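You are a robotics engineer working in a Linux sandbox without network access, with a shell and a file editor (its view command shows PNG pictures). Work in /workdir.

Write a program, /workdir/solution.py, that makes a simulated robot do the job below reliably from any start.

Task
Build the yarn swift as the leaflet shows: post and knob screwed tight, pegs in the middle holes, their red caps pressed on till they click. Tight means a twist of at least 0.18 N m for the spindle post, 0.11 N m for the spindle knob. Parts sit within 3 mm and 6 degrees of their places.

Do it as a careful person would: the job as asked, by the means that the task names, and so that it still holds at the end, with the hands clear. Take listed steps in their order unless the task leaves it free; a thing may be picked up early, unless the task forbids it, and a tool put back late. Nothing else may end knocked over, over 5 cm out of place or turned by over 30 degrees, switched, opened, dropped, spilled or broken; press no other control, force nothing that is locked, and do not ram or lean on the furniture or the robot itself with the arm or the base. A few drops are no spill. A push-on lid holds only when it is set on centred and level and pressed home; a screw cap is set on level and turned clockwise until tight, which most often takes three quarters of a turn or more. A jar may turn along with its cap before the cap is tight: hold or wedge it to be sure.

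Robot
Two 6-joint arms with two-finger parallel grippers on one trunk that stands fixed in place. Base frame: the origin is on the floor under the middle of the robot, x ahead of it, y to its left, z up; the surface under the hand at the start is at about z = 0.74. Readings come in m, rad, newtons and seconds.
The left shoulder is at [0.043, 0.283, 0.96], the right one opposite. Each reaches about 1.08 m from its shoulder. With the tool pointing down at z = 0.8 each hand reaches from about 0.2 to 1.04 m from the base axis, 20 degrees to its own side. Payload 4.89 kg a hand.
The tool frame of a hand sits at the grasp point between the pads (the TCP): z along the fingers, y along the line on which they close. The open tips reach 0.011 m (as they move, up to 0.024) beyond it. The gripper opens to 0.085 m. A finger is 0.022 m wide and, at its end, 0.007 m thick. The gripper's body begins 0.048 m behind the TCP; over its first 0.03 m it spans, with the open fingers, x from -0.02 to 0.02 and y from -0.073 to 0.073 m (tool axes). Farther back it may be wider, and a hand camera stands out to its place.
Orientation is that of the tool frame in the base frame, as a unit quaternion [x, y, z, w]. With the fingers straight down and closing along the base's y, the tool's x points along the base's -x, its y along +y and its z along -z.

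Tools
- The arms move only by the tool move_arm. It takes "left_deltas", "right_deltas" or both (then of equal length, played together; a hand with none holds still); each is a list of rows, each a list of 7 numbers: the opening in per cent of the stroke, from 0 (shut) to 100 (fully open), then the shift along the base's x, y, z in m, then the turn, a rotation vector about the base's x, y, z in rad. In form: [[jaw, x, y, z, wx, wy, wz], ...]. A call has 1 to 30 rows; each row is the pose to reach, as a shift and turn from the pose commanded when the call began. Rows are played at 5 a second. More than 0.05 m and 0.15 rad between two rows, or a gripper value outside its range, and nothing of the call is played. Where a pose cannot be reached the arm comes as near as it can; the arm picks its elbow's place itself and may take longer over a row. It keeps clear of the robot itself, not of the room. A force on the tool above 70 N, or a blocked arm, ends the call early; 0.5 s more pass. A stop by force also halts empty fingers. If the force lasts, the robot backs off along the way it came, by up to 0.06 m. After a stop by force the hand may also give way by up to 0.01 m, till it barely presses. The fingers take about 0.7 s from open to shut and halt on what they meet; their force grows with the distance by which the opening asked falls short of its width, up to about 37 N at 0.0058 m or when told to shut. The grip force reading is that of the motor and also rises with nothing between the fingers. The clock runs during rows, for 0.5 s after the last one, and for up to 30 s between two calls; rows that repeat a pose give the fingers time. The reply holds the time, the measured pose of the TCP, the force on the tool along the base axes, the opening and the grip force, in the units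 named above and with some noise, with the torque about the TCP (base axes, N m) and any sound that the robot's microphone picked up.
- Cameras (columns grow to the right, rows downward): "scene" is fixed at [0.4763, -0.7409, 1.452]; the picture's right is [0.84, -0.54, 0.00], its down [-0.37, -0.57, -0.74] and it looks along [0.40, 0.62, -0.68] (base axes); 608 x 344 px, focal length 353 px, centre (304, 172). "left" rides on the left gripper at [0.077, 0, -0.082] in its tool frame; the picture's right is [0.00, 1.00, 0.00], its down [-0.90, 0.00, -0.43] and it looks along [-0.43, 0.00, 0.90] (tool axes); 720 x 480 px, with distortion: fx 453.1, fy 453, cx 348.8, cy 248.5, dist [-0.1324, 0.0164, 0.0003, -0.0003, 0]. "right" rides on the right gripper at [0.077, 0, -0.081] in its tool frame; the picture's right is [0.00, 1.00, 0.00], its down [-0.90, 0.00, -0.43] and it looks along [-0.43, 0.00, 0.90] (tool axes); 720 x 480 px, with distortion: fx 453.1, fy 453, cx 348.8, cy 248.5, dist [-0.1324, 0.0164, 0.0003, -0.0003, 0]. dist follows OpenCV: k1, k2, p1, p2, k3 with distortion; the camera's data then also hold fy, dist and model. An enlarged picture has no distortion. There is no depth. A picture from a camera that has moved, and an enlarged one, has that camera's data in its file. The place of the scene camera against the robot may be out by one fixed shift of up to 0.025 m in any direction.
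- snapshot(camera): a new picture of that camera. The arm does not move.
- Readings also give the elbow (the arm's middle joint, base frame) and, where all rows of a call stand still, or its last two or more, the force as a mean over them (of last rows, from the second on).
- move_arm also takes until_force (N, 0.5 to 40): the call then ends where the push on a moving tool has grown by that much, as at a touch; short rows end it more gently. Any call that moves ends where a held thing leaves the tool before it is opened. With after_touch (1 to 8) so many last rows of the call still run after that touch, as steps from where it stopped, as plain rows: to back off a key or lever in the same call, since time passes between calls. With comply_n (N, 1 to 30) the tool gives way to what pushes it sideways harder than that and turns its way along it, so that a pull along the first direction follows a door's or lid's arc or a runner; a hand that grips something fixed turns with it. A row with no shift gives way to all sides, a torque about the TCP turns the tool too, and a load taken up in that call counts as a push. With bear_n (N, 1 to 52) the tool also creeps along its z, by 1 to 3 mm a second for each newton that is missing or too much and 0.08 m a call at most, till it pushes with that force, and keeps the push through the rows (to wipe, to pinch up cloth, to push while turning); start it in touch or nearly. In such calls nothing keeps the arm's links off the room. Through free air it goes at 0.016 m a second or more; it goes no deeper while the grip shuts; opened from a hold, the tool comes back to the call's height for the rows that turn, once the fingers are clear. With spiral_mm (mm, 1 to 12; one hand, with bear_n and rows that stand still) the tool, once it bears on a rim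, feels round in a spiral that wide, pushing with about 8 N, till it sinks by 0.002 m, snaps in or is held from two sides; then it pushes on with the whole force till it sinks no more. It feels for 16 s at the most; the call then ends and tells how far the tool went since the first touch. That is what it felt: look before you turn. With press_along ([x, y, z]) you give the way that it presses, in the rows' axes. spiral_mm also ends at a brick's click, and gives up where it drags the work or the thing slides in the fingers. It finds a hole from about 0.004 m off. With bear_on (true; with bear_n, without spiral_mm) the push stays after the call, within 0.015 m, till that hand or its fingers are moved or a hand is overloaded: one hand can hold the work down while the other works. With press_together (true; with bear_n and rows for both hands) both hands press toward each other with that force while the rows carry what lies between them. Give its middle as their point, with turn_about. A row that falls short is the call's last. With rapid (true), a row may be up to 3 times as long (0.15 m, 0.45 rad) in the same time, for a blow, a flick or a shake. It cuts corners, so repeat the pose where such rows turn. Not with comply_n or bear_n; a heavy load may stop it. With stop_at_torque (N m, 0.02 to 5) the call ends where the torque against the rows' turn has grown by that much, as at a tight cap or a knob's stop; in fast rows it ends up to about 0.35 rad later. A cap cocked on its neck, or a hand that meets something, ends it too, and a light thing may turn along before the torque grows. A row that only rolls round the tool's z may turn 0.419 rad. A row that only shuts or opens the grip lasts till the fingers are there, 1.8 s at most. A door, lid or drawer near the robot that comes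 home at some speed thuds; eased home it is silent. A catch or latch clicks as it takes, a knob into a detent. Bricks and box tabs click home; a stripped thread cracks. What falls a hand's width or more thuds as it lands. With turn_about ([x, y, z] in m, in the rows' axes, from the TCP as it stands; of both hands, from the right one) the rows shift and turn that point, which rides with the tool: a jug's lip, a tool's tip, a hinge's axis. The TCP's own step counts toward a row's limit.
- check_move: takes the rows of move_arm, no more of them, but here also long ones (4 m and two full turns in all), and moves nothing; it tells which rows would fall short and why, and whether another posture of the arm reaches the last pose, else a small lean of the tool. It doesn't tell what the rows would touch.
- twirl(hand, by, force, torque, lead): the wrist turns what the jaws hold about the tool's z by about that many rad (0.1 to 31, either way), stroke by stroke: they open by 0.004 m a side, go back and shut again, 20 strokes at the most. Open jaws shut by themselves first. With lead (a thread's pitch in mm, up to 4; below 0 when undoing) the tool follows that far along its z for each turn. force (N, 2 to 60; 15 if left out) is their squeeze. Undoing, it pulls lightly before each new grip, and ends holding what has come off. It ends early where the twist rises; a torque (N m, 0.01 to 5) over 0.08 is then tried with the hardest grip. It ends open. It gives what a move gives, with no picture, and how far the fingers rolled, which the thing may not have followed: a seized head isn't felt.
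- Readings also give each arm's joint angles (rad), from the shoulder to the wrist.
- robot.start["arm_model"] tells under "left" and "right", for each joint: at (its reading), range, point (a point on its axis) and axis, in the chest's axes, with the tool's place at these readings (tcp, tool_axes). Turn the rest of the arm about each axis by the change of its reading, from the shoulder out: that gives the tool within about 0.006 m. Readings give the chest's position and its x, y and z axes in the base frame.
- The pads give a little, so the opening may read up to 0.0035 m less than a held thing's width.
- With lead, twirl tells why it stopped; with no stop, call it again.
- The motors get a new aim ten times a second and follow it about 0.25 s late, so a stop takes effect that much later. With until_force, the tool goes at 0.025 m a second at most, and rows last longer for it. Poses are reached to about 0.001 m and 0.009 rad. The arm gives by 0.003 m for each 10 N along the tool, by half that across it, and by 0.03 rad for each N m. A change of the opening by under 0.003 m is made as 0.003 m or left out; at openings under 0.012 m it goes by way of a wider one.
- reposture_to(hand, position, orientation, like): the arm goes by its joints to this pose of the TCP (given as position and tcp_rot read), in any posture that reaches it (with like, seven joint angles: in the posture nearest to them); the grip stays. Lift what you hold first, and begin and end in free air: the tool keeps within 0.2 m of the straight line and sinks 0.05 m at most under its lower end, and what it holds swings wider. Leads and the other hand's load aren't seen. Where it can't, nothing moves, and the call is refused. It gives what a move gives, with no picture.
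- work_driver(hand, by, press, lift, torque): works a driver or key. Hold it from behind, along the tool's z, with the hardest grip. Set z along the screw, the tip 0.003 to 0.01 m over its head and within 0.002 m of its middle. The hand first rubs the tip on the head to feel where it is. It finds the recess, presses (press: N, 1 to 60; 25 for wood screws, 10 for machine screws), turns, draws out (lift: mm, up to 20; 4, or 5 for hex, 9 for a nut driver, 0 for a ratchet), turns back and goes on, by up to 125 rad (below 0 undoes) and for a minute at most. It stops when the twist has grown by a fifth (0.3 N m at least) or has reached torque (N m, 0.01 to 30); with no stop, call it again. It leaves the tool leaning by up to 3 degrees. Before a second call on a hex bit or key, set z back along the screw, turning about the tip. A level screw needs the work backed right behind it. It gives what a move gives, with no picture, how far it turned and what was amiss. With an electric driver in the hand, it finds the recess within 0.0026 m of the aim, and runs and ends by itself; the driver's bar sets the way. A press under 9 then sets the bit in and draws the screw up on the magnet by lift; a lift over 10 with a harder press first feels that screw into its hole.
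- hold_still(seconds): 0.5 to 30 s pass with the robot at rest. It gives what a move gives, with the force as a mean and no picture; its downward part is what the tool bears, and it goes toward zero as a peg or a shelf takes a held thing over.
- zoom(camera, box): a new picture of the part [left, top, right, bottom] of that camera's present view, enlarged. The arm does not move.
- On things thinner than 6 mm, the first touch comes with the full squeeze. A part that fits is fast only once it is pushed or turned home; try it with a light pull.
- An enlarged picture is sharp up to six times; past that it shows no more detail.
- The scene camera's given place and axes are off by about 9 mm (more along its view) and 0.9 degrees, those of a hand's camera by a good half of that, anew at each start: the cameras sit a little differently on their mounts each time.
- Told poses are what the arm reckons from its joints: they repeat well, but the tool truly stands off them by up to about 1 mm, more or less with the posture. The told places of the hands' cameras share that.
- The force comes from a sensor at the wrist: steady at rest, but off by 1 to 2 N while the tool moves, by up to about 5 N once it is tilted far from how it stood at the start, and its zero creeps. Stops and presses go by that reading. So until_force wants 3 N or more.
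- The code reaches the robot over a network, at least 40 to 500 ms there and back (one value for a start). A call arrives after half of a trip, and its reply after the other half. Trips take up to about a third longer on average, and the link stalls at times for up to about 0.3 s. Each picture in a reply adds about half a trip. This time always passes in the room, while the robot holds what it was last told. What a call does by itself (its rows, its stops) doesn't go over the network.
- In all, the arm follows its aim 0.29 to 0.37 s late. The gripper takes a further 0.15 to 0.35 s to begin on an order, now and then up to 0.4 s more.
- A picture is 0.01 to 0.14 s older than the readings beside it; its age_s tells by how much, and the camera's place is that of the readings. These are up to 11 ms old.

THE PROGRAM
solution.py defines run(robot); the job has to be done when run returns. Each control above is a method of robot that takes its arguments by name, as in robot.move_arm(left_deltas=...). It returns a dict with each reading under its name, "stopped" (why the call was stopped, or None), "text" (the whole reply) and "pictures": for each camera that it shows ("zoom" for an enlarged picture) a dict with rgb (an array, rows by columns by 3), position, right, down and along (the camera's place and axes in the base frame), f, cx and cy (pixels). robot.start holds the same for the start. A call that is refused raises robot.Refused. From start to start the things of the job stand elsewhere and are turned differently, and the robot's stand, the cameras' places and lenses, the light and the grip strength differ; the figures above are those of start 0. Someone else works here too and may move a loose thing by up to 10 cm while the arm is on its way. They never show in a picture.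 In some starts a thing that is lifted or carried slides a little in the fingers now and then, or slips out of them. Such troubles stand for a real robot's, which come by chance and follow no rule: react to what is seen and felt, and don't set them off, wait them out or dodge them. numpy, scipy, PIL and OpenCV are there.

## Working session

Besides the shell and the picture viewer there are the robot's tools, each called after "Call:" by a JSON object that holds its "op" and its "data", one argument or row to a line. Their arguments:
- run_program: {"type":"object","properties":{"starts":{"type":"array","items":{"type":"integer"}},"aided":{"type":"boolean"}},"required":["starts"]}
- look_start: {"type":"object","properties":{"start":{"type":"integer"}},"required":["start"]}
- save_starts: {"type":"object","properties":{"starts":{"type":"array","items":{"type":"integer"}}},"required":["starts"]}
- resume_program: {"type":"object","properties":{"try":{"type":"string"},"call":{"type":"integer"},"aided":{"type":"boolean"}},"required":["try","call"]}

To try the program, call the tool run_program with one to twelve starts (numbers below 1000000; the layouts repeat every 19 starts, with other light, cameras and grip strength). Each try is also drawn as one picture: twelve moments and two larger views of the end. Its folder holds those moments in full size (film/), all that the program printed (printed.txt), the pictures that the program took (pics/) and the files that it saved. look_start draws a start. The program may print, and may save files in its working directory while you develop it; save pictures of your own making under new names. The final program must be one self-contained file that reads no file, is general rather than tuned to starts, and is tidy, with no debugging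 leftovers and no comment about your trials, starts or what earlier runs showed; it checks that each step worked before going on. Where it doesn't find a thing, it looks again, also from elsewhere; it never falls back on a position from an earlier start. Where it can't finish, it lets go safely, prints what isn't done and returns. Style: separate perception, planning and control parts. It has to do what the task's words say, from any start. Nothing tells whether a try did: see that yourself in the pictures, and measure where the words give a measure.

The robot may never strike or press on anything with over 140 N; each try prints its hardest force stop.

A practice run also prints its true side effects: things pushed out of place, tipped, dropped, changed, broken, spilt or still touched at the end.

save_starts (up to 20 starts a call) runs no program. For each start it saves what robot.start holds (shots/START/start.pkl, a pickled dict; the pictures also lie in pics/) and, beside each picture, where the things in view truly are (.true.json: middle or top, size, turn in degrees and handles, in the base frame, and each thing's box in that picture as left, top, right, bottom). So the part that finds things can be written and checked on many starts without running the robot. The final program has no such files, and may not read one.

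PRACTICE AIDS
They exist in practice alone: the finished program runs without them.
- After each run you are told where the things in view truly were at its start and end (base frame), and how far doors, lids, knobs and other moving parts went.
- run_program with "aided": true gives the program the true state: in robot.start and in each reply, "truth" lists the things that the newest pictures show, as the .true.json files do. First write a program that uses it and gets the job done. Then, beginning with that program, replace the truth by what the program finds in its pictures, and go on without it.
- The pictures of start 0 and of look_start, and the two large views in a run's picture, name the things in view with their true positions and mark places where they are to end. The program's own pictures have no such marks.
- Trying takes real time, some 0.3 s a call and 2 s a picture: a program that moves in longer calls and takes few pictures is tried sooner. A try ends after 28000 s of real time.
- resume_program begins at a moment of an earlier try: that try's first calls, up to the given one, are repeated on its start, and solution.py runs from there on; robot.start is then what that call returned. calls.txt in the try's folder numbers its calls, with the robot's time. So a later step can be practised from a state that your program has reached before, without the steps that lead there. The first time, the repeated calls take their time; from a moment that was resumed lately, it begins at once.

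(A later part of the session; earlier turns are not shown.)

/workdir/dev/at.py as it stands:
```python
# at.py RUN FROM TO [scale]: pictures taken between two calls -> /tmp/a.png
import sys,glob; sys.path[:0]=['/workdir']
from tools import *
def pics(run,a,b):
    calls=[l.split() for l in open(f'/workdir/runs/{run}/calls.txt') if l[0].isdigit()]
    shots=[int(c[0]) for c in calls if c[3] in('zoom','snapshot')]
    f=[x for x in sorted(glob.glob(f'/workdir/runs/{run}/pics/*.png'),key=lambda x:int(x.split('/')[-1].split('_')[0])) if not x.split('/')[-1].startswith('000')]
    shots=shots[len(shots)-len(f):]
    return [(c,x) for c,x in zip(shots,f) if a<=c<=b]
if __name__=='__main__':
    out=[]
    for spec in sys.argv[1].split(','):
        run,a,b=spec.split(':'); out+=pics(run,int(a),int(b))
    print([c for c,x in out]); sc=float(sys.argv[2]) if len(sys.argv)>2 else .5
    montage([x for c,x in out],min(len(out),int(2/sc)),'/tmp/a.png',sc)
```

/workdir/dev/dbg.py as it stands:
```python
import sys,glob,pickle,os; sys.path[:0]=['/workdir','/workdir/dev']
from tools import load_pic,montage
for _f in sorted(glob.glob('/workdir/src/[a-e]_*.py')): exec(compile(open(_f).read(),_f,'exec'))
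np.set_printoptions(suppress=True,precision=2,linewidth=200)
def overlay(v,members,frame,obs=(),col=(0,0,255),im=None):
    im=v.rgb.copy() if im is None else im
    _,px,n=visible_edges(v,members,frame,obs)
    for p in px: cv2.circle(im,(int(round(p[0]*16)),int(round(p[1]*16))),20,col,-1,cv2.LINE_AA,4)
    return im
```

```bash
cd /workdir; sed -n 1,480p src/c_planning.py
```

```text
# ======================================================================================
# Planning
# ======================================================================================

TOOL_DOWN = np.diag([-1.0, 1.0, -1.0])


def tool_rotation(yaw, tilt=0.0):
    """Fingers down with the camera on the side opposite to yaw, then tilted to point toward yaw."""
    return turn(UP, yaw) @ turn((0, 1, 0), -tilt) @ TOOL_DOWN


class Arm:
    """Kinematics of one arm in its elbow-up posture.

    A posture is: heading, shoulder, elbow, the wrist's pitch and side lean, and the tool's roll.
    """
    UPPER, FOREARM, OFFSET, WRIST, TOOL = 0.425, 0.392, 0.1333, 0.0997, 0.242
    LOW = np.array([-2.0, -0.9, 0.30, -0.9, -1.15, -2.98])
    HIGH = np.array([2.0, 1.6, 2.65, 1.4, 1.15, 2.98])

    def __init__(self, side):
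        self.side = side
        self.sign = 1 if side == "left" else -1
        self.shoulder = np.array([0.06, 0.42 * self.sign, 0.96])

    def bearing(self, point):
        """The heading of the arm's plane when its wrist is over a point."""
        x, y = point[:2] - self.shoulder[:2]
        return np.arctan2(y, x) + self.sign * np.arcsin(self.OFFSET / max(np.hypot(x, y), self.OFFSET))

    def posture(self, tool, slack=0.0):
        """The posture that puts the tool at a pose, or None; slack widens the joints' limits."""
        wrist = tool[:3, 3] - self.TOOL * tool[:3, 2]
        bearing = self.bearing(wrist)
        outward, across = heading(bearing), heading(bearing + np.pi / 2)
        pitch = np.arctan2(tool[:3, 2] @ outward, -tool[2, 2])
        link = outward * np.cos(pitch) + UP * np.sin(pitch)
        reach = wrist - self.WRIST * link - self.shoulder
        far, high = reach @ outward, reach[2]
        cosine = (far ** 2 + high ** 2 - self.UPPER ** 2 - self.FOREARM ** 2) / (2 * self.UPPER * self.FOREARM)
        if abs(cosine) > 1 + 0.1 * slack:
            return None
        cosine = np.clip(cosine, -1, 1)
        elbow = np.arccos(cosine)
        shoulder = np.arctan2(far, high) - np.arctan2(self.FOREARM * np.sin(elbow), self.UPPER + self.FOREARM * cosine)
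        lean = np.arcsin(np.clip(tool[:3, 2] @ across, -1, 1))
        roll = np.arctan2(link @ tool[:3, 1], -link @ tool[:3, 0])
        posture = np.array([bearing, shoulder, elbow, pitch, lean, roll])
        return posture if ((posture > self.LOW - slack) & (posture < self.HIGH + slack)).all() else None

    def skeleton(self, posture):
        """The tool's pose, and the links as (one end, other end, radius)."""
        bearing, shoulder, elbow, pitch, lean, roll = posture
        outward, inward = heading(bearing), -self.sign * heading(bearing + np.pi / 2)
        knee = self.shoulder + self.UPPER * (outward * np.sin(shoulder) + UP * np.cos(shoulder))
        joint = knee + self.FOREARM * (outward * np.sin(shoulder + elbow) + UP * np.cos(shoulder + elbow))
        link = outward * np.cos(pitch) + UP * np.sin(pitch)
        wrist = joint + self.OFFSET * inward + self.WRIST * link
        rotation = tool_rotation(bearing, pitch) @ turn((1, 0, 0), -lean) @ turn(UP, roll)
        links = [(self.shoulder + 0.137 * inward, knee + 0.137 * inward, 0.075), (knee, joint, 0.060),
                 (joint - 0.02 * inward, joint + self.OFFSET * inward, 0.055),
                 (wrist - (self.WRIST + 0.02) * link, wrist, 0.052),
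                 (wrist - 0.025 * rotation[:, 2], wrist + 0.07 * rotation[:, 2], 0.048)]
        return pose(wrist + self.TOOL * rotation[:, 2], rotation), links

    def tool(self, posture):
        return self.skeleton(posture)[0]

    def spheres(self, posture, carried):
        """Spheres for the links and for what the tool carries, in the base frame."""
        tool, links = self.skeleton(posture)
        rows = [moved_spheres(carried, tool)]
        for start, end, radius in links:
            centres = np.linspace(start, end, int(np.linalg.norm(end - start) / 0.04) + 2)
            rows.append(np.column_stack([centres, np.full(len(centres), radius)]))
        return np.vstack(rows)

    def sweep(self, start, end, step, angle):
        """Postures on the way from one to another, in steps that the tool keeps within."""
        a, middle, b = (self.tool(p) for p in (start, (start + end) / 2, end))
        length = np.linalg.norm(middle[:3, 3] - a[:3, 3]) + np.linalg.norm(b[:3, 3] - middle[:3, 3])
        change = end - start
        swing = max(np.linalg.norm([*change[3:5], change[5] - change[0]]), abs(change[5]), abs(change[0]))
        count = int(max(length / step, swing / angle)) + 1
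        return np.linspace(start, end, count + 1)[1:]


def runs_into(spheres, offset, solids, margin):
    """Tell whether spheres that slide by an offset come nearer to solids than a margin, and than they were."""
    gaps = [clearance(spheres + np.append(offset * share, 0), solids) for share in np.linspace(0, 1, 12)]
    return min(gaps) < min(gaps[0] - 1.5 * MM, margin)


def share_in_sight(tool, points, solids, margin=0.0):
    """The share of some points that solids do not hide from the camera on a tool."""
    eye, seen = to_world(tool, CAMERA_PLACE), np.ones(len(points), bool)
    for solid in solids_near(solids, np.minimum(points.min(0), eye), np.maximum(points.max(0), eye), margin):
        seen &= ~solid.hides(eye, points, margin)
    return seen.mean()


class Room:
    """What an arm has to keep clear of."""

    def __init__(self, solids, table_edge, failed=()):
        self.solids, self.table_edge, self.failed = list(solids), table_edge, failed

    def above(self, ground):
        """The room for taking something off a ground; the fingers may come close to what lies no higher."""
        solids = [solid.placed(pose(-UP * 6 * MM)) if solid.frame[2, 3] + solid.extent()[2] < ground + 3 * MM else solid
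                  for solid in self.solids]
        return Room(solids, self.table_edge, self.failed)

    def penalty(self, tool):
        """What it costs to try a pose that is much like one that has led to trouble."""
        return sum(flat_distance(tool, other) < 0.02 and np.linalg.norm(change_between(tool, other)[3:]) < 0.3
                   for other in self.failed)

    def gap(self, arm, posture, carried):
        """The least gap to things; the table counts with a bonus, as its height is known well."""
        spheres = arm.spheres(posture, carried)
        over = spheres[spheres[:, 0] + spheres[:, 3] > self.table_edge]
        above = (over[:, 2] - over[:, 3]).min(initial=np.inf) - TABLE_Z
        return clearance(spheres, self.solids) if above > 0.5 * MM else -1.0

    def gap_along(self, arm, tools, carried):
        """The least gap over some tool poses; below zero where one is out of reach."""
        postures = [arm.posture(tool) for tool in tools]
        if any(posture is None for posture in postures) or np.ptp(postures, axis=0).max() > 1.5:
            return -1.0
        least = np.inf
        for posture in postures:
            least = min(least, self.gap(arm, posture, carried))
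            if least < 0:
                break
        return least

    def open_above(self, arm, tool, hand, load):
        """Tell whether a hand and its load can rise from a pose till they are above everything."""
        def load_gap(frame):
            return clearance(moved_spheres(load, frame), self.solids) if len(load) else 0.03

        stops, least = raised(arm, arm.posture(tool), TABLE_Z + 0.23), min(6 * MM, load_gap(tool) - 1.5 * MM)
        return stops is not None and all(self.gap(arm, posture, hand) > 6 * MM and load_gap(arm.tool(posture)) > max(least, -3 * MM)
                                         for a, b in zip(stops, stops[1:]) for posture in arm.sweep(a, b, 0.035, 0.2))

    def route(self, arm, start, end, carried):
        """Postures to pass through from start to end, as low as things allow, or None.

        The gap asked for is less near an end that itself lies close to something.
        """
        solids = self.solids + [box((self.table_edge, -1.0, 0.6), (1.6, 1.0, TABLE_Z))]
        ends = [(arm.tool(posture)[:3, 3], clearance(arm.spheres(posture, carried), solids))
                for posture in (start, end)]

        def free(posture, margin):
            point = arm.tool(posture)[:3, 3]
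            need = min(gap - MM + 0.2 * max(np.linalg.norm(point - place) - 0.08, 0) for place, gap in ends)
            return clearance(arm.spheres(posture, carried), solids) > min(need, margin)

        hub = np.append(arm.posture(pose((0.62, 0.25 * arm.sign, 1.08), TOOL_DOWN))[:5], (start[5] + end[5]) / 2)
        heights = (0, 0.84, 0.89, 0.94, 1.0, 1.06, 1.13)
        for margin, via, height in itertools.product((12 * MM, 3 * MM), ([], [hub]), heights):
            rise, fall = raised(arm, start, height), raised(arm, end, height)
            if rise is None or fall is None:
                continue
            stops = rise + via + fall[::-1]
            if all(free(posture, margin) for a, b in zip(stops, stops[1:]) for posture in arm.sweep(a, b, 0.015, 0.07)):
                return stops
        return None


def raised(arm, posture, height):
    """Postures that lift the tool to a height, drawing it in where the reach asks for that."""
    stops, tool = [posture], arm.tool(posture)
    while tool[2, 3] < height - MM:
        tool = shifted(tool, UP * min(0.06, height - tool[2, 3]))
        for _ in range(12):
            if arm.posture(tool, 0.03) is not None:
                break
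            tool = shifted(tool, -0.01 * heading(posture[0]))
        else:
            return None
        stops.append(arm.posture(tool, 0.03))
    return stops


def link_solids(arm, posture):
    solids = []
    for start, end, radius in arm.skeleton(posture)[1]:
        rotation = Rotation.align_vectors([end - start], [UP])[0].as_matrix()
        solids.append(cylinder(radius, -radius, np.linalg.norm(end - start) + radius).placed(pose(start, rotation)))
    return solids


def arm_as_solids(arm, posture, opening):
    tool = arm.tool(posture)
    return [solid.placed(tool) for solid in finger_solids(opening) + HAND_BODY] + link_solids(arm, posture)


# --------------------------------------------------------------------------------------
# Grasps
# --------------------------------------------------------------------------------------

@dataclass(eq=False)
class Grasp:
    tool: np.ndarray        # the tool's pose in the frame of the held part
    width: float
    opening: float          # of the jaws while they come down
    cost: float
    tip: np.ndarray = field(default_factory=pose)       # how the part tips as leaning fingers shut on it
    drop: float = 0.0       # from how high over its goal the part may be let go

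    def at(self, frame):
        """The tool's pose to take a part that rests at a frame."""
        return frame @ self.tip @ self.tool


# Width between the pads, height of the grip's middle, and lowest height of the finger tips.
GRIPS = {"lower base": (BASE_WIDTH, 0.012, 0.003), "upper base": (BASE_WIDTH, 0.012, 0.003),
         "lower arm": (ARM_WIDTH, 0.010, 0.002), "upper arm": (ARM_WIDTH, 0.010, 0.002),
         "post": (0.028, 0.033, 0.024), "washer": (0.028, 0.0015, -0.005), "spacer": (0.036, 0.006, 0.0015),
         "knob": (0.030, 0.016, 0.008), "peg": (0.015, 0.048, 0.036), "cap": (0.024, 0.010, 0.001)}
TILTS = (0.0, 0.15, -0.15, 0.3, -0.3)
WIDE_TILTS = TILTS + (0.45, -0.45, 0.6, -0.6, 0.72)
RIGHTING_TILTS = (-0.8, -0.55, -0.3, 0.0, 0.3, 0.6, 0.7, 0.8, 0.9, 1.0)
LEANS = (0.0, 0.1, -0.1, 0.2, -0.2)
BAR_OFFSETS = (0.038, -0.038, 0.055, -0.055)
FAR_OFFSETS = BAR_OFFSETS + (0.085, -0.085)
RELEASE_PLAY = 9 * MM


def pinch(point, yaw, tilt, width, lowest, off_middle=6 * MM):
    """The tool pose whose pads close on a point while their corners stay above a height."""
    rotation = tool_rotation(yaw, tilt)
    toward_corner = np.clip(0.012 * tilt, -off_middle, off_middle)
    spare = point[2] - lowest - (FINGER_HALF_WIDTH - abs(toward_corner)) * abs(np.sin(tilt))
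    depth = min(spare / np.cos(tilt), 0.014)
    return pose(point - rotation @ (toward_corner, 0, finger_reach(width) - depth), rotation)


def poke(point, rotation):
    """The tool pose whose shut finger tips rest on a point, near their lowest edge."""
    toward_corner = np.clip(-0.03 * rotation[2, 0], -6 * MM, 6 * MM)
    return pose(point - rotation @ (toward_corner, 0, finger_reach(0.0)), rotation)


def fits_hand(kind, grasp):
    solids = [solid.placed(inverse(grasp.tool)) for solid in SHAPES[kind].solids]
    return clearance(hand_spheres(round(grasp.width + RELEASE_PLAY, 3)), solids) > 3 * MM


def twins(kind, frame):
    """Poses in which a part looks the same as in the given one."""
    count = 2 if kind in BARS else 24
    return [frame @ upright(0, 0, 0, yaw) for yaw in np.arange(count) * 2 * np.pi / count]


@functools.lru_cache(maxsize=None)
def upright_grasps(kind, tilts, offsets=(0.0,), leans=(0.0,), floor=-1.0):
    """Ways to take a part that stands as it should, with the finger tips above a floor.

    An offset puts a bar's middle toward the camera; a lean tips the bar over one of its long edges.
    """
    width, height, lowest = GRIPS[kind]
    grasps = []
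    for tilt, offset, lean, play in itertools.product(tilts, offsets, leans, (0.016, RELEASE_PLAY)):
        cost = 2 * abs(tilt) + 12 * abs(offset) + 8 * abs(lean) + 0.4 * (offset < 0) + 0.3 * (play < 0.012)
        tool = pinch(np.array([offset, 0, height + 0.013 * abs(lean)]), 0, tilt, width,
                     max(lowest, floor) + 0.013 * abs(lean))
        edge = pose((0, -np.sign(lean) * width / 2, 0))
        tip = edge @ pose(rotation=turn((1, 0, 0), lean)) @ inverse(edge)
        if fits_hand(kind, Grasp(tool, width, width + play, cost)):
            grasps += [Grasp(twin @ tool, width, width + play, cost, twin @ tip @ inverse(twin))
                       for twin in twins(kind, np.eye(4))]
    return grasps


def overturned_grasps(part):
    """Ways to take a bar over whichever face is uppermost, with the fingers slanting along it."""
    quarters = round(np.arctan2(part.frame[2, 1], part.frame[2, 2]) / (np.pi / 2))
    width, height = BARS[part.kind][1:3][::-1 if quarters % 2 else 1]
    level = pose(body_middle(part.kind), turn((1, 0, 0), -quarters * np.pi / 2))
    grasps = []
    for tilt, offset, depth in itertools.product((0.6, -0.6, 0.3, -0.3), FAR_OFFSETS, (0.016, 0.011, 0.008)):
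        tool = pinch(np.array([offset, 0, (height - depth) / 2]), 0, tilt, width, height / 2 - depth)
        cost = 12 * abs(offset) - abs(tilt) - 100 * depth + 2.2
        grasps += [Grasp(twin @ tool, width, width + 0.012, cost) for twin in twins(part.kind, level)]
    return [grasp for grasp in grasps if fits_hand(part.kind, grasp)]


def toppled_grasps(part):
    """Ways to take a part that does not stand, such that the wrist can turn it further up."""
    if part.kind in BARS:
        return overturned_grasps(part)
    width, height, _ = GRIPS[part.kind]
    heights = {"post": (0.024,), "peg": (height, 0.068, 0.008)}.get(part.kind, (height,))
    askew = {"cap": (0, 0.5, -0.5, 1.0, -1.0), "knob": (0, 0.45, -0.45)}.get(part.kind, (0,))
    toward_foot = np.arctan2(-part.frame[1, 2], -part.frame[0, 2])
    yaws = toward_foot + (np.arange(6) * np.pi / 6 if part.frame[2, 2] < -0.98 else np.array(askew))
    ground, squat = part.ground(), part.kind not in ("post", "peg")
    lowest, off_middle, drop = (MM, 0.0, 4 * MM) if squat else (2 * MM, 6 * MM, 0.0)
    grasps = []
    for z, yaw, tilt, flip, play in itertools.product(heights, yaws, RIGHTING_TILTS, (1, -1), (0.02, RELEASE_PLAY)):
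        point = to_world(part.frame, UP * z)
        point[2] = max(point[2], ground + 0.013 * squat)
        tool = pinch(point, yaw + np.pi * (flip < 0), flip * tilt, width, ground + lowest, off_middle)
        tool = inverse(part.frame) @ tool
        cost = 0.5 * (play < 0.012) + 2 * abs(tool[2, 1]) + 40 * abs(z - heights[0])
        grasps.append(Grasp(tool, width, width + play, cost, drop=drop))
    return [grasp for grasp in grasps if fits_hand(part.kind, grasp)]


def from_above(grasps):
    """Those grasps in which the hand can stand the part upright."""
    return [grasp for grasp in grasps if grasp.tool[2, 2] < -0.55 and abs(grasp.tool[2, 1]) < 0.05]


def stands(part):
    return part.frame[2, 2] > 0.95


def floor_under(part):
    """How low the finger tips may go at an upright part; only a washer on its holder has room below it."""
    return -1.0 if abs(part.frame[2, 3] - TABLE_Z - HOLDER_SEAT) < 1.5 * MM else 0.8 * MM


def grasps_to_seat(part):
    """Grasps that are exact enough to put a part into the swift with."""
    if not stands(part):
        return []
    if part.kind == "lower base":
        return grasps_to_table(part)
    if part.kind in BARS:
        return upright_grasps(part.kind, TILTS, BAR_OFFSETS)
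    return upright_grasps(part.kind, TILTS[:1] if part.kind in TWISTS else TILTS, floor=floor_under(part))


def grasps_to_table(part):
    """Grasps that are good for carrying a part; a bar gives too little hold in the middle of an open notch."""
    if not stands(part):
        return toppled_grasps(part)
    if part.kind in BARS:
        shoulder = BARS[part.kind][3] / 2
        middle = (shoulder, -shoulder) if part.kind.startswith("lower") else (0.0,)
        return upright_grasps(part.kind, WIDE_TILTS, middle + (FAR_OFFSETS if part.ground() > TABLE_Z + 3 * MM else BAR_OFFSETS), LEANS)
    return upright_grasps(part.kind, WIDE_TILTS, floor=floor_under(part))


def grasps_to_tow(part):
    """Grasps by which a part of the swift pulls all of it along; the post is taken by the tip of its spindle."""
    if part.kind != "post":
        return upright_grasps(part.kind, TILTS, BAR_OFFSETS if part.kind in BARS else (0.0,))
    return [Grasp(twin @ pinch(UP * 0.082, 0, tilt, 6 * MM, 0.077), 6 * MM, 0.022, 2 * abs(tilt))
            for tilt in TILTS for twin in twins(part.kind, np.eye(4))]


def pushes(part, direction):
    """Poses of the shut fingers just behind a part, from which they push it along a heading."""
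    point = np.append(to_world(part.frame, body_middle(part.kind))[:2], part.ground() + 0.01)
    spheres, grasps = hand_spheres(0.0), []
    for yaw, tilt, aside in itertools.product((np.pi, np.pi / 2, -np.pi / 2), (0.0, 0.3, -0.3, 0.6, -0.6), (0, 1, -1)):
        tool = pinch(point + 7 * MM * aside * heading(direction + np.pi / 2), direction + yaw, tilt, 0.0, point[2] - 8 * MM)
        while clearance(moved_spheres(spheres, tool), part.solids()) < 4 * MM:
            tool = shifted(tool, -3 * MM * heading(direction))
        grasps.append(Grasp(inverse(part.frame) @ tool, 0.0, 0.0, 2 * abs(tilt) + abs(aside) + 0.3 * (yaw != np.pi)))
    return grasps


def grasps_to_drag(part):
    end = BARS[part.kind][0] / 2 - 0.015
    return upright_grasps(part.kind, (0.0, 0.3, -0.3, 0.6, -0.6), tuple(end * np.array([0.5, 0.75, 1, -0.5, -0.75, -1])),
                          LEANS + (0.3, -0.3))


# --------------------------------------------------------------------------------------
# Picking and placing
# --------------------------------------------------------------------------------------

HOVER = 0.055
LEAST_GAP = 2.5 * MM


def posture_cost(arm, tool):
    """How awkward a pose is for an arm; infinite where it is out of reach."""
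    posture = arm.posture(tool)
    if posture is None:
        return np.inf
    _, _, elbow, _, lean, roll = np.abs(posture)
    return 0.15 * roll + 0.3 * lean + 1.5 * max(0, 0.75 - elbow) + max(0, roll - 2.6)


def hover_over(arm, tool, height):
    """The pose from which the tool comes down, drawn in a little where the reach asks for that."""
    hover = shifted(tool, UP * height)
    for _ in range(3):
        if arm.posture(hover) is None:
            hover = shifted(hover, -4 * MM * heading(arm.bearing(tool[:3, 3])))
    return hover


def drawn_back(tool):
    return shifted(tool, -0.05 * tool[:3, 2])


def viewpoint(arm, point, distance, aside=0.0, tilt=0.0, twist=np.eye(3)):
    """A pose from which the hand's camera sees a point, as upright as the arm's reach allows; or None."""
    for slant in np.arange(0, 0.8, 0.1):
        rotation = tool_rotation(arm.bearing(point), slant + tilt) @ twist
        tool = pose(point - rotation @ (0.02, aside, distance), rotation)
        if posture_cost(arm, tool) < 0.6:
            return tool
    return None


def seat_viewpoint(arm, room, over, mouth, kind, grasp):
    """A pose beside the one over a seat, from which the camera sees the seat's mouth past the fingers and their load."""
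    held = [solid.placed(inverse(grasp.tool)) for solid in SHAPES[kind].solids] + finger_solids(grasp.width)
    carried = np.vstack([hand_spheres(round(grasp.width, 3)), placed_spheres(kind, inverse(grasp.tool))])
    marks = mouth + np.array(list(itertools.product((-4 * MM, 4 * MM), repeat=3)))
    asides = [(0, y, 0) for y in (0.06, -0.06, 0.09, -0.09, 0.04, -0.04)] if kind in BARS else [(-0.03, 0, 0), (-0.015, 0, 0)]
    looks = [shifted(over, over[:3, :3] @ aside * (1, 1, 0)) for aside in asides]
    free = [look for look in looks if room.gap_along(arm, [look, over], carried) > 5 * MM]
    return max(free, key=lambda look: share_in_sight(look, marks, [solid.placed(look) for solid in held], 2 * MM), default=over)


def line_between(start, end, step, angle=0.08):
    """Poses on the straight way from one to another, with both ends."""
    change = change_between(start, end)
    count = int(max(np.linalg.norm(change[:3]) / step, np.linalg.norm(change[3:]) / angle)) + 1
    return [changed(start, change * share) for share in np.linspace(0, 1, count + 1)]


def path_cost(arm, room, tools, opening):
    gap = room.gap_along(arm, tools, hand_spheres(round(opening, 3)))
    return 60 * max(0.0, 0.015 - gap) if gap > LEAST_GAP else np.inf


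def descent_cost(arm, room, tool, opening, height, load=np.empty((0, 4))):
    """The cost of coming down to a pose and of leaving it; load gives spheres in the tool frame."""
    hover = hover_over(arm, tool, height)
    cost = path_cost(arm, room, line_between(tool, hover, 0.02), opening)
    return cost if cost < np.inf and room.open_above(arm, hover, hand_spheres(round(opening, 3)), load) else np.inf


def picks(arms, room, part, grasps, lifted=True, in_sight=0.55):
    """The ways to take a part that are in reach, in sight and free, as cost, arm and grasp, the easiest first."""
    points = placed_spheres(part.kind, part.frame)[:, :3]
    room = room.above(part.ground()) if part.state == "loose" else room
    tools = [(grasp, grasp.at(part.frame)) for grasp in grasps]
    options = [(posture_cost(arm, tool) + grasp.cost + room.penalty(tool), arm, grasp, tool)
               for arm in arms for grasp, tool in tools]
    for cost, arm, grasp, tool in sorted(options, key=lambda option: option[0]):
        if cost == np.inf:
            return
        if share_in_sight(hover_over(arm, tool, HOVER), points, room.solids) < in_sight:
            continue
        load = placed_spheres(part.kind, inverse(grasp.tool)) if lifted else np.empty((0, 4))
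        cost += descent_cost(arm, room, tool, grasp.opening, HOVER, load)
        if cost < np.inf:
            yield cost, arm, grasp


def best_goal(arm, room, grasp, goals, rise):
    """The cost and pose of the best of the goals for a part in this grasp; goals come with costs of their own."""
    options = [(posture_cost(arm, goal @ grasp.tool) + cost, goal) for goal, cost in goals]
    best = (np.inf, None)
    for cost, goal in sorted(options, key=lambda option: option[0])[:16]:
        if cost >= best[0] - 0.1:
            break
        tool = shifted(goal @ grasp.tool, UP * grasp.drop)
        cost += descent_cost(arm, room, tool, grasp.width + RELEASE_PLAY, rise)
        best = min(best, (cost, goal), key=lambda option: option[0])
    return best


@dataclass
```

```bash
cd /workdir; sed -n 481,929p src/c_planning.py
```

```text
class Move:
    """One part goes to a goal: into a seat, or without one to another place on the table."""
    part: Part
    arm: Arm
    grasp: Grasp
    goal: np.ndarray
    cost: float
    seat: Seat = None
    drag: list = None       # the part's poses on its way, where it is not lifted
    partner: "Move" = None      # what the other hand does: press at the same time, or take the part over


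def cheapest(moves):
    return min((move for move in moves if move is not None and move.cost < np.inf),
               key=lambda move: move.cost, default=None)


def plan_move(options, room, part, goals, rise, seat=None):
    """The best move that joins one of the ways to take a part with one of the goals, or None."""
    best, since = None, 0
    for cost, arm, grasp in options:
        if best is None or cost < best.cost - 0.2:
            placing, goal = best_goal(arm, room, grasp, goals, rise)
            best = cheapest([best, Move(part, arm, grasp, goal, cost + placing, seat)])
        since += best is not None
        if since > 40:
            break
    return best


# --------------------------------------------------------------------------------------
# Choosing the next move
# --------------------------------------------------------------------------------------

WALLS = [box((0.2, -1.0, 0.5), (1.6, -0.82, 2.0)), box((1.38, -1.0, 0.5), (1.6, 1.0, 2.0))]


def stretch(arm, point, reach=0.86):
    """How far a point lies beyond the arm's easy reach with the fingers down."""
    return max(0.0, np.linalg.norm(point[:2] - arm.shoulder[:2]) - reach)


def seat_spheres(seats, site):
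    return np.vstack([placed_spheres(seat.kind, site @ seat.place) for seat in seats])


@dataclass
class Planner:
    """Decides from the scene what to move next, with which arm and to where."""

    scene: Scene
    arms: list
    failed: list = field(default_factory=list)      # the tool's poses in grasps that have led to trouble
    spared: list = field(default_factory=list)      # solids in which nothing may be put down

    def room(self, without=(), more=()):
        return Room(self.scene.solids(without) + WALLS + list(more), self.scene.table_edge, self.failed)

    def seat_for(self, part):
        return next(seat for seat in self.scene.seats if seat.kind == part.kind and seat.part is None)

    def built_before(self, seat, rotor):
        """The solids of all that has yet to be built before a seat has its turn, for a pose of the swift's arms."""
        earlier = self.scene.seats[:self.scene.seats.index(seat)]
        return [solid for other in earlier if other.part is None
                for solid in Part(other.kind, (rotor if other.turns else self.scene.base) @ other.place).solids()]

    def supposing(self, offset=np.zeros(3), angle=0.0):
        """A planner for a copy of the scene in which the swift is shifted and its arms are turned."""
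        scene = copy.deepcopy(self.scene)
        scene.move_swift(shifted(scene.base, offset), shifted(scene.rotor @ upright(0, 0, 0, angle), offset))
        return replace(self, scene=scene)

    def site_cost(self, site, overhang=-0.01):
        """How hard it is for the hands to reach a swift at a pose; its foot may pass the table's edge by an overhang."""
        if seat_spheres(self.scene.seats[:2], site)[:, 0].min() < self.scene.table_edge - overhang:
            return np.inf
        peg_arm = min(self.arms, key=lambda arm: np.linalg.norm(arm.shoulder - self.scene.one("rack").frame[:3, 3]))
        holes = sorted(to_world(site, HOLE_PLACES), key=lambda hole: -hole[1])
        return 12 * (sum(stretch(arm, site[:3, 3]) for arm in self.arms) + max(stretch(peg_arm, hole) for hole in holes)
                     + max(stretch(arm, hole, 0.84) for arm, hole in zip(np.repeat(self.arms, 2), holes)))

    def choose_site(self):
        """The pose of the swift: in easy reach, clear of what is fixed, with few parts in the way."""
        scene = self.scene
        bars = [seat for seat in scene.seats if seat.kind in BARS]
        movable = [part for part in scene.in_state("loose") if part.kind not in ("washer", "peg")]
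        fixed = scene.solids(movable)
        best = (np.inf, None)
        for x, y, yaw in itertools.product(np.arange(0.11, 0.2, 0.015) + scene.table_edge, np.arange(-0.12, 0.11, 0.02),
                                           np.radians([30, 45, 60, 120, 135, 150])):
            site = upright(x, y, yaw=yaw)
            cost = self.site_cost(site)
            if cost < best[0]:
                cost += 40 * (0.07 - clearance(seat_spheres(bars, site), fixed, 0.07))
                cost += 0.25 * sum(clearance(seat_spheres(bars[:2], site), part.solids()) < 0.025
                                   for part in movable if part.kind != "lower base")
                best = min(best, (cost, site), key=lambda option: option[0])
        return best[1]

    def to_seat(self, part, seat, options=None, room=None):
        """The best way to put a part into a seat, or None; options are the ways to take it."""
        room = room or self.room([part])
        options = options or picks(self.arms, room, part, grasps_to_seat(part))
        place = shifted(self.scene.place_of(seat), UP * (8 * MM if part.kind == "washer" else 0))
        goals = [(twin, flat_distance(part.frame, place)) for twin in twins(part.kind, place)]
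        return plan_move(options, room, part, goals, seat.entry + 0.02, seat)

    def handy_at(self, part, frame):
        """Tell whether a part could go from this pose into its seat when its turn comes."""
        seat, there = self.seat_for(part), Part(part.kind, frame)
        room = self.room([part], self.built_before(seat, self.scene.rotor))
        if stands(there):
            options = itertools.islice(picks(self.arms, room, there, grasps_to_seat(there)), 40)
            return any(self.to_seat(there, seat, [option], room) for option in options)
        options = itertools.islice(picks(self.arms, room, there, from_above(toppled_grasps(there))), 10)
        places = self.scene.stores("peg") if part.kind == "peg" else [upright(*frame[:2, 3])]
        goals = [(twin, 0.0) for place in places for twin in twins(part.kind, place)]
        return any(plan_move([option], room, there, goals, HOVER) for option in options)

    def keep_off(self, part):
        """What a part that is put by has to keep away from: the other things and the swift's ground."""
        bar = box((-ARM_LENGTH / 2, -BASE_WIDTH / 2, 0), (ARM_LENGTH / 2, BASE_WIDTH / 2, 0.1))
        ground = [bar.placed(site @ upright(0, 0, 0, yaw))
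                  for site in (self.scene.base, self.scene.site) for yaw in (0, np.pi / 2)]
        return self.scene.solids([part]) + ground + self.spared

    def free_spots(self, part, poses_at, options):
        """Poses to put a part by in, with their costs, the best first; poses_at gives those for an x and y."""
        solids, edge, arms = self.keep_off(part), self.scene.table_edge, {arm for _, arm, _ in options}
        spots = []
        for x, y in itertools.product(np.arange(edge + 0.04, 0.96, 0.03), np.arange(-0.66, 0.7, 0.03)):
            reach = min(stretch(arm, np.array([x, y])) for arm in arms)
            for frame in poses_at(x, y) if reach < 0.02 else []:
                spheres = placed_spheres(part.kind, frame)
                margin = spheres[:, 0].min() - edge
                gap = clearance(spheres, solids, 0.06) if margin > 0.015 else 0
                if gap > 0.02:
                    distance = np.linalg.norm((x, y) - part.frame[:2, 3])
                    spots.append((frame, 2 * distance + 30 * reach + 25 * (0.06 - gap) + 8 * max(0, 0.07 - margin)))
        return sorted(spots, key=lambda spot: spot[1])

    def to_spot(self, part, options, spots):
        """The best way to lift a part to one of some spots from which it can be taken further, or None."""
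        handy = (spot for spot in spots[:150] if self.handy_at(part, spot[0]))
        while some := list(itertools.islice(handy, 6)):
            goals = [(twin, cost) for frame, cost in some for twin in twins(part.kind, frame)]
            if move := plan_move(options, self.room([part]), part, goals, HOVER):
                return move
        return None

    def put_by(self, part, options=None):
        """The best way to lift a part to a handier place, or None; one that cannot be stood up is laid on its side."""
        def standing(x, y):
            return [upright(x, y, yaw=yaw) for yaw in (np.arange(6) * np.pi / 6 if part.kind in BARS else [0.0])]

        def on_its_side(x, y):
            return [resting(part.kind, x, y, yaw, np.pi / 2) for yaw in np.arange(8) * np.pi / 4]

        def ways(grasps):
            return options or list(itertools.islice(picks(self.arms, self.room([part]), part, grasps), 60))

        move, grasps = None, grasps_to_table(part)
        if righting := ways(from_above(grasps)):
            holes = [(hole, 0.0) for hole in self.scene.stores("peg")]
            move = self.to_spot(part, righting, holes if part.kind == "peg" else self.free_spots(part, standing, righting))
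        if move is None and not stands(part) and part.kind not in BARS and (turning := ways(grasps)):
            move = self.to_spot(part, turning, self.free_spots(part, on_its_side, turning))
        return move

    def put_back(self, arm, part, grasp):
        """A way to get a held part out of the hand: to where it came from, or to some free place; or None."""
        options, goals = [(0.0, arm, grasp)], [(twin, 0.0) for twin in twins(part.kind, part.origin)]
        return plan_move(options, self.room(), part, goals, HOVER) or self.put_by(part, options)

    def drag(self, part):
        """The shortest way to pull a bar over the table to a handier place, or None."""
        room, solids = self.room([part]), self.keep_off(part)
        options = list(itertools.islice(picks(self.arms, room, part, grasps_to_drag(part), lifted=False), 12))
        least = min(0.008, clearance(placed_spheres(part.kind, part.frame), room.solids) - MM)
        shifts = itertools.product((0.04, 0.07, 0.11, 0.16, 0.22), (0, 0.25, -0.25, 0.5, -0.5), np.arange(12) * np.pi / 6)
        for length, yaw, direction in sorted(shifts, key=lambda shift: shift[0] + 0.15 * abs(shift[1])) if options else []:
            goal = shifted(part.frame @ upright(0, 0, 0, yaw), length * heading(direction))
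            way, spheres = line_between(part.frame, goal, 0.015, 0.06), placed_spheres(part.kind, goal)
            if (spheres[:, 0].min() < self.scene.table_edge - 0.02 or clearance(spheres, solids) < 0.025
                    or any(clearance(placed_spheres(part.kind, frame), room.solids) < least for frame in way)
                    or not self.handy_at(part, goal)):
                continue
            for cost, arm, grasp in options:
                if free_way(arm, room, grasp, way):
                    return Move(part, arm, grasp, goal, cost, drag=way)
        return None

    def nudge(self, part):
        """The shortest way to push a part with shut fingers to where there is room to take it, or None."""
        room, spheres = self.room([part]).above(part.ground()), placed_spheres(part.kind, part.frame)
        axis = long_axis(part.kind, part.frame)
        directions = np.arctan2(axis[1], axis[0]) + np.pi / 8 * np.array([0, 8, *range(1, 8), *range(9, 16)])
        for length, direction in itertools.product((0.04, 0.07, 0.11), directions):
            offset = length * heading(direction)
            if (any(runs_into(spheres, offset, [solid], 2 * MM) for solid in room.solids)
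                    or (spheres[:, 0] + offset[0]).min() < self.scene.table_edge + 0.03):
                continue
            way = line_between(part.frame, shifted(part.frame, (length + 0.012) * heading(direction)), 0.015)
            options = itertools.islice(picks(self.arms, room, part, pushes(part, direction), lifted=False), 8)
            cost, arm, grasp = next((option for option in options if free_way(option[1], room, option[2], way)), [None] * 3)
            if grasp is not None and self.would_free(part, push=offset):
                return Move(part, arm, grasp, way[-1], cost, drag=way)
        return None

    def ways_to_take_over(self, part, giver, grasp):
        """Poses in which one hand can hold a bar up for the other, each with the other's arm and grasp."""
        taker = next(arm for arm in self.arms if arm is not giver)
        held_up = [pose((x, 0, 1.1), turn(UP, yaw) @ turn((0, 1, 0), pitch)) for x in (0.55, 0.65)
                   for yaw in np.arange(12) * np.pi / 6 for pitch in (1.2, -1.2, np.pi / 2, -np.pi / 2, 1.95, -1.95)]
        options = [(posture_cost(giver, frame @ grasp.tool), frame) for frame in held_up]
        options = [(cost + posture_cost(taker, frame @ second.tool) + second.cost, frame, second)
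                   for cost, frame in options if cost < 1.2
                   for second in upright_grasps(part.kind, (0.6, -0.6), BAR_OFFSETS)[::-1] if second.opening > second.width + 0.012]
        for cost, frame, second in sorted((option for option in options if option[0] < np.inf), key=lambda option: option[0]):
            giving, taking = frame @ grasp.tool, frame @ second.tool
            room, bar = self.room([part]), placed_spheres(part.kind, frame)
            if clearance(bar, room.solids) < 0.02 or path_cost(giver, room, [giving, drawn_back(giving)], grasp.opening) > 0:
                continue
            bodies = [arm_as_solids(giver, giver.posture(tool), grasp.opening) for tool in (giving, drawn_back(giving))]
            if (path_cost(taker, self.room([part], sum(bodies, [])), [taking, drawn_back(taking)], second.opening) == 0
                    and clearance(bar, link_solids(giver, giver.posture(giving)) + link_solids(taker, taker.posture(taking))) > 0.015):
                yield frame, taker, second

    def hand_over(self, part):
        """The way to turn an overturned bar up by passing it from hand to hand, or None."""
        tried = []
        for cost, arm, grasp in itertools.islice(picks(self.arms, self.room([part]), part, toppled_grasps(part)), 30):
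            for frame, taker, second in itertools.islice(self.ways_to_take_over(part, arm, grasp), 2):
                if (taker, second) not in tried and (partner := self.put_by(part, [(0.0, taker, second)])):
                    return Move(part, arm, grasp, frame, cost, partner=partner)
                tried.append((taker, second))
        return None

    def shift(self, part):
        if part.kind not in BARS:
            return self.put_by(part)
        if part.frame[2, 2] < 0.7:
            return self.hand_over(part)
        return self.put_by(part) or (self.drag(part) if stands(part) else None)

    def arms_at(self, rotor):
        """The solids of all that turns on the spindle, for a pose of the swift's arms."""
        return [solid for seat in self.scene.built(True) for solid in Part(seat.kind, rotor @ seat.place).solids()]

    def spin(self, angle):
        """A way to nudge the swift's arms round with open fingers astride one of them, or None."""
        seats = self.scene.built(True)
        parts = [seat.part for seat in seats]
        rotors = turns_of(self.scene.rotor, 0, angle)
        around = self.scene.solids(self.scene.in_state("built"))
        if any(clearance(seat_spheres(seats, rotor), around) < 5 * MM for rotor in rotors[1:]):
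            return None
        after = self.room(parts, self.arms_at(rotors[-1]))
        for radius, seat in itertools.product((0.185, 0.075), seats[:2]):
            grasps = upright_grasps(seat.kind, TILTS, (radius, -radius))
            for cost, arm, grasp in picks(self.arms, self.room([seat.part]), seat.part, grasps, lifted=False):
                beyond = angle + np.sign(angle) * (grasp.opening - grasp.width) / 2 / (radius + FINGER_HALF_WIDTH)
                way = [rotor @ seat.place for rotor in turns_of(self.scene.rotor, 0, beyond) + rotors[-1:]]
                tools = drag_tools(grasp, way)
                if (path_cost(arm, self.room(parts), tools, grasp.opening)
                        + descent_cost(arm, after, tools[-1], grasp.opening, HOVER) < np.inf):
                    return Move(seat.part, arm, grasp, way[-1], cost, seat, way)
        return None

    def align_arms(self, allowed):
        """The move that turns the swift's arms back over its foot, or None."""
        askew = wrap(yaw_of(self.scene.rotor) - yaw_of(self.scene.base), np.pi)
        return self.spin(np.clip(-askew, -0.8, 0.8)) if abs(askew) > allowed else None

    def swift_spheres(self):
        return np.vstack([placed_spheres(part.kind, part.frame) for part in self.scene.in_state("built")])

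    def in_the_way(self, offset):
        """The things that the swift would meet on a shift over the table."""
        spheres = self.swift_spheres()
        return [part for part in self.scene.in_state("loose") + self.scene.in_state("fixed")
                if runs_into(spheres, offset, part.solids(), 8 * MM)]

    def tow(self, offset):
        """The next move for shifting the whole swift, or None: of a thing in its way, or of the swift itself.

        It is pulled by the uppermost part that is fast on its axis.
        """
        built, met = self.scene.in_state("built"), self.in_the_way(offset)
        if (any(part.state == "fixed" for part in met)
                or runs_into(self.swift_spheres(), offset, self.room(self.scene.parts).solids, 0.02)):
            return None
        if met:
            spared = [solid.placed(pose(offset)) for part in built for solid in part.solids()]
            moves = [replace(self, spared=spared).shift(part) for part in met]
            return moves[0] if all(moves) else None
        seat = [seat for seat in self.scene.built(False) if seat.fast and seat.kind not in ("washer", "spacer")][-1]
        way = line_between(seat.part.frame, shifted(seat.part.frame, offset), 0.015)
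        options = picks(self.arms, self.room([seat.part]), seat.part, grasps_to_tow(seat.part), lifted=False, in_sight=0)
        for cost, arm, grasp in itertools.islice(options, 20):
            if free_way(arm, self.room(built), grasp, way):
                return Move(seat.part, arm, grasp, way[-1], cost, seat, way)
        return None

    def offsets_aside(self, lengths):
        """Shifts of the swift; those that are short, meet nothing and keep it in reach come first."""
        offsets = [length * heading(i * np.pi / 8) for length in lengths for i in range(16) if self.scene.built(False)]
        costs = [self.site_cost(shifted(self.scene.base, offset), 0.03) + 10 * np.linalg.norm(offset)
                 + len(self.in_the_way(offset)) for offset in offsets]
        return [offsets[i] for i in np.argsort(costs) if costs[i] < np.inf]

    def way_home(self):
        """A move toward getting a swift that stands aside back to its site, or None."""
        offset = (self.scene.site - self.scene.base)[:3, 3]
        if np.linalg.norm(offset) < 0.03 or not self.scene.built(False):
            return None
        home = self.supposing(offset)
        for part, same in zip(self.scene.parts, home.scene.parts):
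            if part.state == "loose" and home.covered(same) and not self.covered(part):
                return self.shift(part)
        return self.tow(offset)

    def covered(self, part, rotor=None):
        """Tell whether the swift would keep the hands from a part when its turn comes, with its arms at a pose."""
        rotor = self.scene.rotor if rotor is None else rotor
        coming = self.built_before(self.seat_for(part), rotor)
        room = self.room([part] + [seat.part for seat in self.scene.built(True)], coming + self.arms_at(rotor))
        return not any(picks(self.arms, room, part, grasps_to_table(part)))

    def would_free(self, part, push=np.zeros(3), **change):
        """Tell whether a part could be taken after a push, a shift of the swift or a turn of its arms."""
        then = self.supposing(**change)
        same = then.scene.parts[self.scene.parts.index(part)]
        same.frame = shifted(same.frame, push)
        return bool(then.to_seat(same, then.seat_for(same)) or then.shift(same))

    def ways_to_free(self, part):
        """Moves that make a part handier, the simplest first; None stands for one that cannot be made."""
        yield self.shift(part)
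        angles = (0.0, 0.4, -0.75, -0.4, 0.75) if self.scene.built(True) else ()
        for angle in sorted(angles, key=abs)[1:]:
            if self.would_free(part, angle=angle):
                yield self.spin(angle)
        spheres = placed_spheres(part.kind, part.frame)
        gaps = [(clearance(spheres, other.solids(), 0.1), other) for other in self.scene.in_state("loose")
                if other is not part and other.kind != "washer" and not (other.kind == "peg" and stands(other))]
        near = [pair for pair in sorted(gaps, key=lambda pair: pair[0]) if pair[0] < 0.1]
        for gap, other in near:
            yield replace(self, spared=[solid.grown(gap) for solid in part.solids()]).shift(other)
        if self.scene.built(False) and clearance(self.swift_spheres(), part.solids(), 0.1) < 0.1:
            for offset in self.offsets_aside((0.045, 0.07, 0.10)):
                if part not in self.in_the_way(offset) and any(self.would_free(part, offset=offset, angle=angle)
                                                               for angle in angles[::2] or [0.0]):
                    yield self.tow(offset)
        yield self.nudge(part)
        yield from (self.nudge(other) for gap, other in near if gap < 0.02)

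    def free_up(self, part):
        if move := next(filter(None, self.ways_to_free(part)), None):
            return move
        raise Trouble(f"there is no way to take the {part.kind}")

    def uncover(self, kind):
        """The move that pulls the swift aside from whatever leans on it or lies under it."""
        at_home = flat_distance(self.scene.base, self.scene.site) < 0.03
        for offset in self.offsets_aside((0.07, 0.10)) if at_home else ():
            if move := self.tow(offset):
                return move
        raise Trouble(f"a {kind} is missing")

    def clear_ground(self, seat):
        """A move that has to come before a seat is filled, or None.

        The foot needs its ground, the arms must not cover what is still needed, and they have to
        stand over the foot so that it bears the push on the caps.
        """
        scene = self.scene
        loose = [part for part in scene.in_state("loose") if part.kind != seat.kind or part.kind not in BARS]
        if seat in scene.seats[:2]:
            foot = seat_spheres([other for other in scene.seats[:2] if other.part is None], scene.base)
            for part in loose:
                if clearance(foot, part.solids()) < 0.02:
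                    return self.free_up(part)
        askew = wrap(yaw_of(scene.rotor) - yaw_of(scene.base), np.pi)
        if seat.kind == "lower arm" or abs(askew) > 0.2:
            for part in loose:
                if part.kind not in BARS and self.covered(part, scene.base) and (move := self.shift(part)):
                    return move
        if seat.kind not in ("peg", "cap"):
            return None
        return self.align_arms(0.2 if any(other.kind == "peg" for other in scene.built(True)) else 0.045)

    def ways_to(self, seat, arms, obstacles=()):
        """Moves that bring a hand to the part that sits in a seat, the easiest first."""
        room = self.room([seat.part], obstacles)
        for cost, arm, grasp in picks(arms, room, seat.part, grasps_to_seat(seat.part), lifted=False):
            yield Move(seat.part, arm, grasp, seat.part.frame, cost, seat)

    def pressing(self, seat):
        """The move that presses a cap and the opposite one with both hands, which keeps the arms level; or None."""
        opposite = max(self.scene.steps[-1], key=lambda other: flat_distance(other.place, seat.place))
        left, right = sorted((seat, opposite), key=lambda one: -one.part.frame[1, 3])
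        for move in itertools.islice(self.ways_to(left, self.arms[:1]), 20):
            tool = move.grasp.at(left.part.frame)
            taken = [solid.grown(0.025) for stop in (tool, hover_over(move.arm, tool, HOVER))
                     for solid in arm_as_solids(move.arm, move.arm.posture(stop), move.grasp.opening)]
            if partner := next(self.ways_to(right, self.arms[1:], taken), None):
                return replace(move, partner=partner)
        return None

    def fastening(self, seat):
        """The move that screws down or presses home what already sits in a seat."""
        move = (self.pressing(seat) or self.way_home()) if seat.kind == "cap" else None
        if move := move or next(self.ways_to(seat, self.arms), None) or self.way_home():
            return move
        raise Trouble(f"there is no way to get at the {seat.kind}")

    def next_move(self):
        """The move that takes the job on, or None when it is done."""
        unfinished = self.scene.open_seats()
        if not unfinished:
            return self.align_arms(0.075)
        seats = [seat for seat in unfinished if seat.part is None]
        if not seats:
            return self.fastening(min(unfinished, key=lambda seat: seat.presses))
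        parts = [part for part in self.scene.all_of(seats[0].kind) if part.state == "loose"]
        if not parts:
            return self.uncover(seats[0].kind)
        return (self.clear_ground(seats[0]) or cheapest(self.to_seat(part, seat) for part in parts for seat in seats)
                or self.way_home() or self.free_up(parts[0]))


def free_way(arm, room, grasp, way):
    """Tell whether a hand can take a part along a way over the table and leave it at the end."""
    tools = drag_tools(grasp, way)
    return (path_cost(arm, room, tools, grasp.width)
            + descent_cost(arm, room, tools[-1], min(grasp.opening, grasp.width + RELEASE_PLAY), HOVER) < np.inf)


def turns_of(frame, start, end):
    """A frame turned about its own z from one angle to another, in small steps."""
    return [frame @ upright(0, 0, 0, yaw) for yaw in np.linspace(start, end, int(abs(end - start) / 0.04) + 2)]


def drag_tools(grasp, way):
    """The tool's poses that take a bar along a way over the table; a lean is given up bit by bit."""
    tip = change_between(np.eye(4), grasp.tip)
    return [frame @ changed(np.eye(4), tip * share) @ grasp.tool for frame, share in zip(way, np.linspace(1, 0, len(way)))]
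```

```bash
cd /workdir; cat dev/sv.py; cat dev/st.py; python3 dev/at.py 054_start0:714:754 0.5
```

```text
# offline survey views
exec(open('/workdir/dev/st.py').read())
from at import pics
_st=pickle.load(open('/workdir/shots/0/start.pkl','rb'))
def _cam(side):
    v=View(_st['pictures'][side]); t=pose(_st[side+'_position'],Rotation.from_quat(_st[side+'_tcp_rot']).as_matrix()); return inverse(t)@v.told
def states(run): return sorted(int(f.split('_')[-1][:-2]) for f in glob.glob(f'/workdir/runs/{run}/state_*.z'))
def zoom_side(run,c):
    l=[x for x in open(f'/workdir/runs/{run}/log.txt') if ' PICK ' in x and int(x.split()[0])<=c]
    return 'left' if l and ' left ' in l[-1] else 'right'
def views(run,a,b,w=None,width=.085):
    w=w or state(run,states(run)[0]); out=[]
    calls={int(l.split()[0]):l for l in open(f'/workdir/runs/{run}/calls.txt') if l[0].isdigit()}
    for c,f in pics(run,a,b):
        name=f.split('/')[-1]; side='left' if 'left' in name else 'right' if 'right' in name else zoom_side(run,c)
        p=load_pic(f); v=View(p,w.hands[side].mount); 
        if p.get('dist') is not None:
            tool=v.told@inverse(_cam(side)); v.fingers=[s.placed(tool) for s in finger_solids(width)]
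        v.call=c; out.append(v)
    return out
PAL=np.array([[0,0,0],[40,110,60],[255,0,0],[255,220,0],[120,60,20],[240,190,110],[255,255,255],[130,130,150],[255,0,255]])
def topimg(top,path='/tmp/a.png',k=2):
    im=(top.shares@PAL).astype(np.uint8)[::-1,::-1]; cv2.imwrite(path,cv2.resize(im[...,::-1],None,fx=k,fy=k,interpolation=cv2.INTER_NEAREST))
# offline: load a saved state with a stub robot
exec(open('/workdir/dev/dbg.py').read())
exec(open('/workdir/exp/note.py').read())
def note(*a): print(*a)
class Stub:
    Refused=Exception
    def __init__(s):
        s.start=pickle.load(open('/workdir/shots/0/start.pkl','rb'))
def state(run,call):
    return load_state(Stub(),base64.b64encode(open(f'/workdir/runs/{run}/state_{call}.z','rb').read()))
[717, 719, 721, 723, 726, 728, 730, 732, 735, 737, 739, 741, 743, 746, 748, 750, 752, 754]
```

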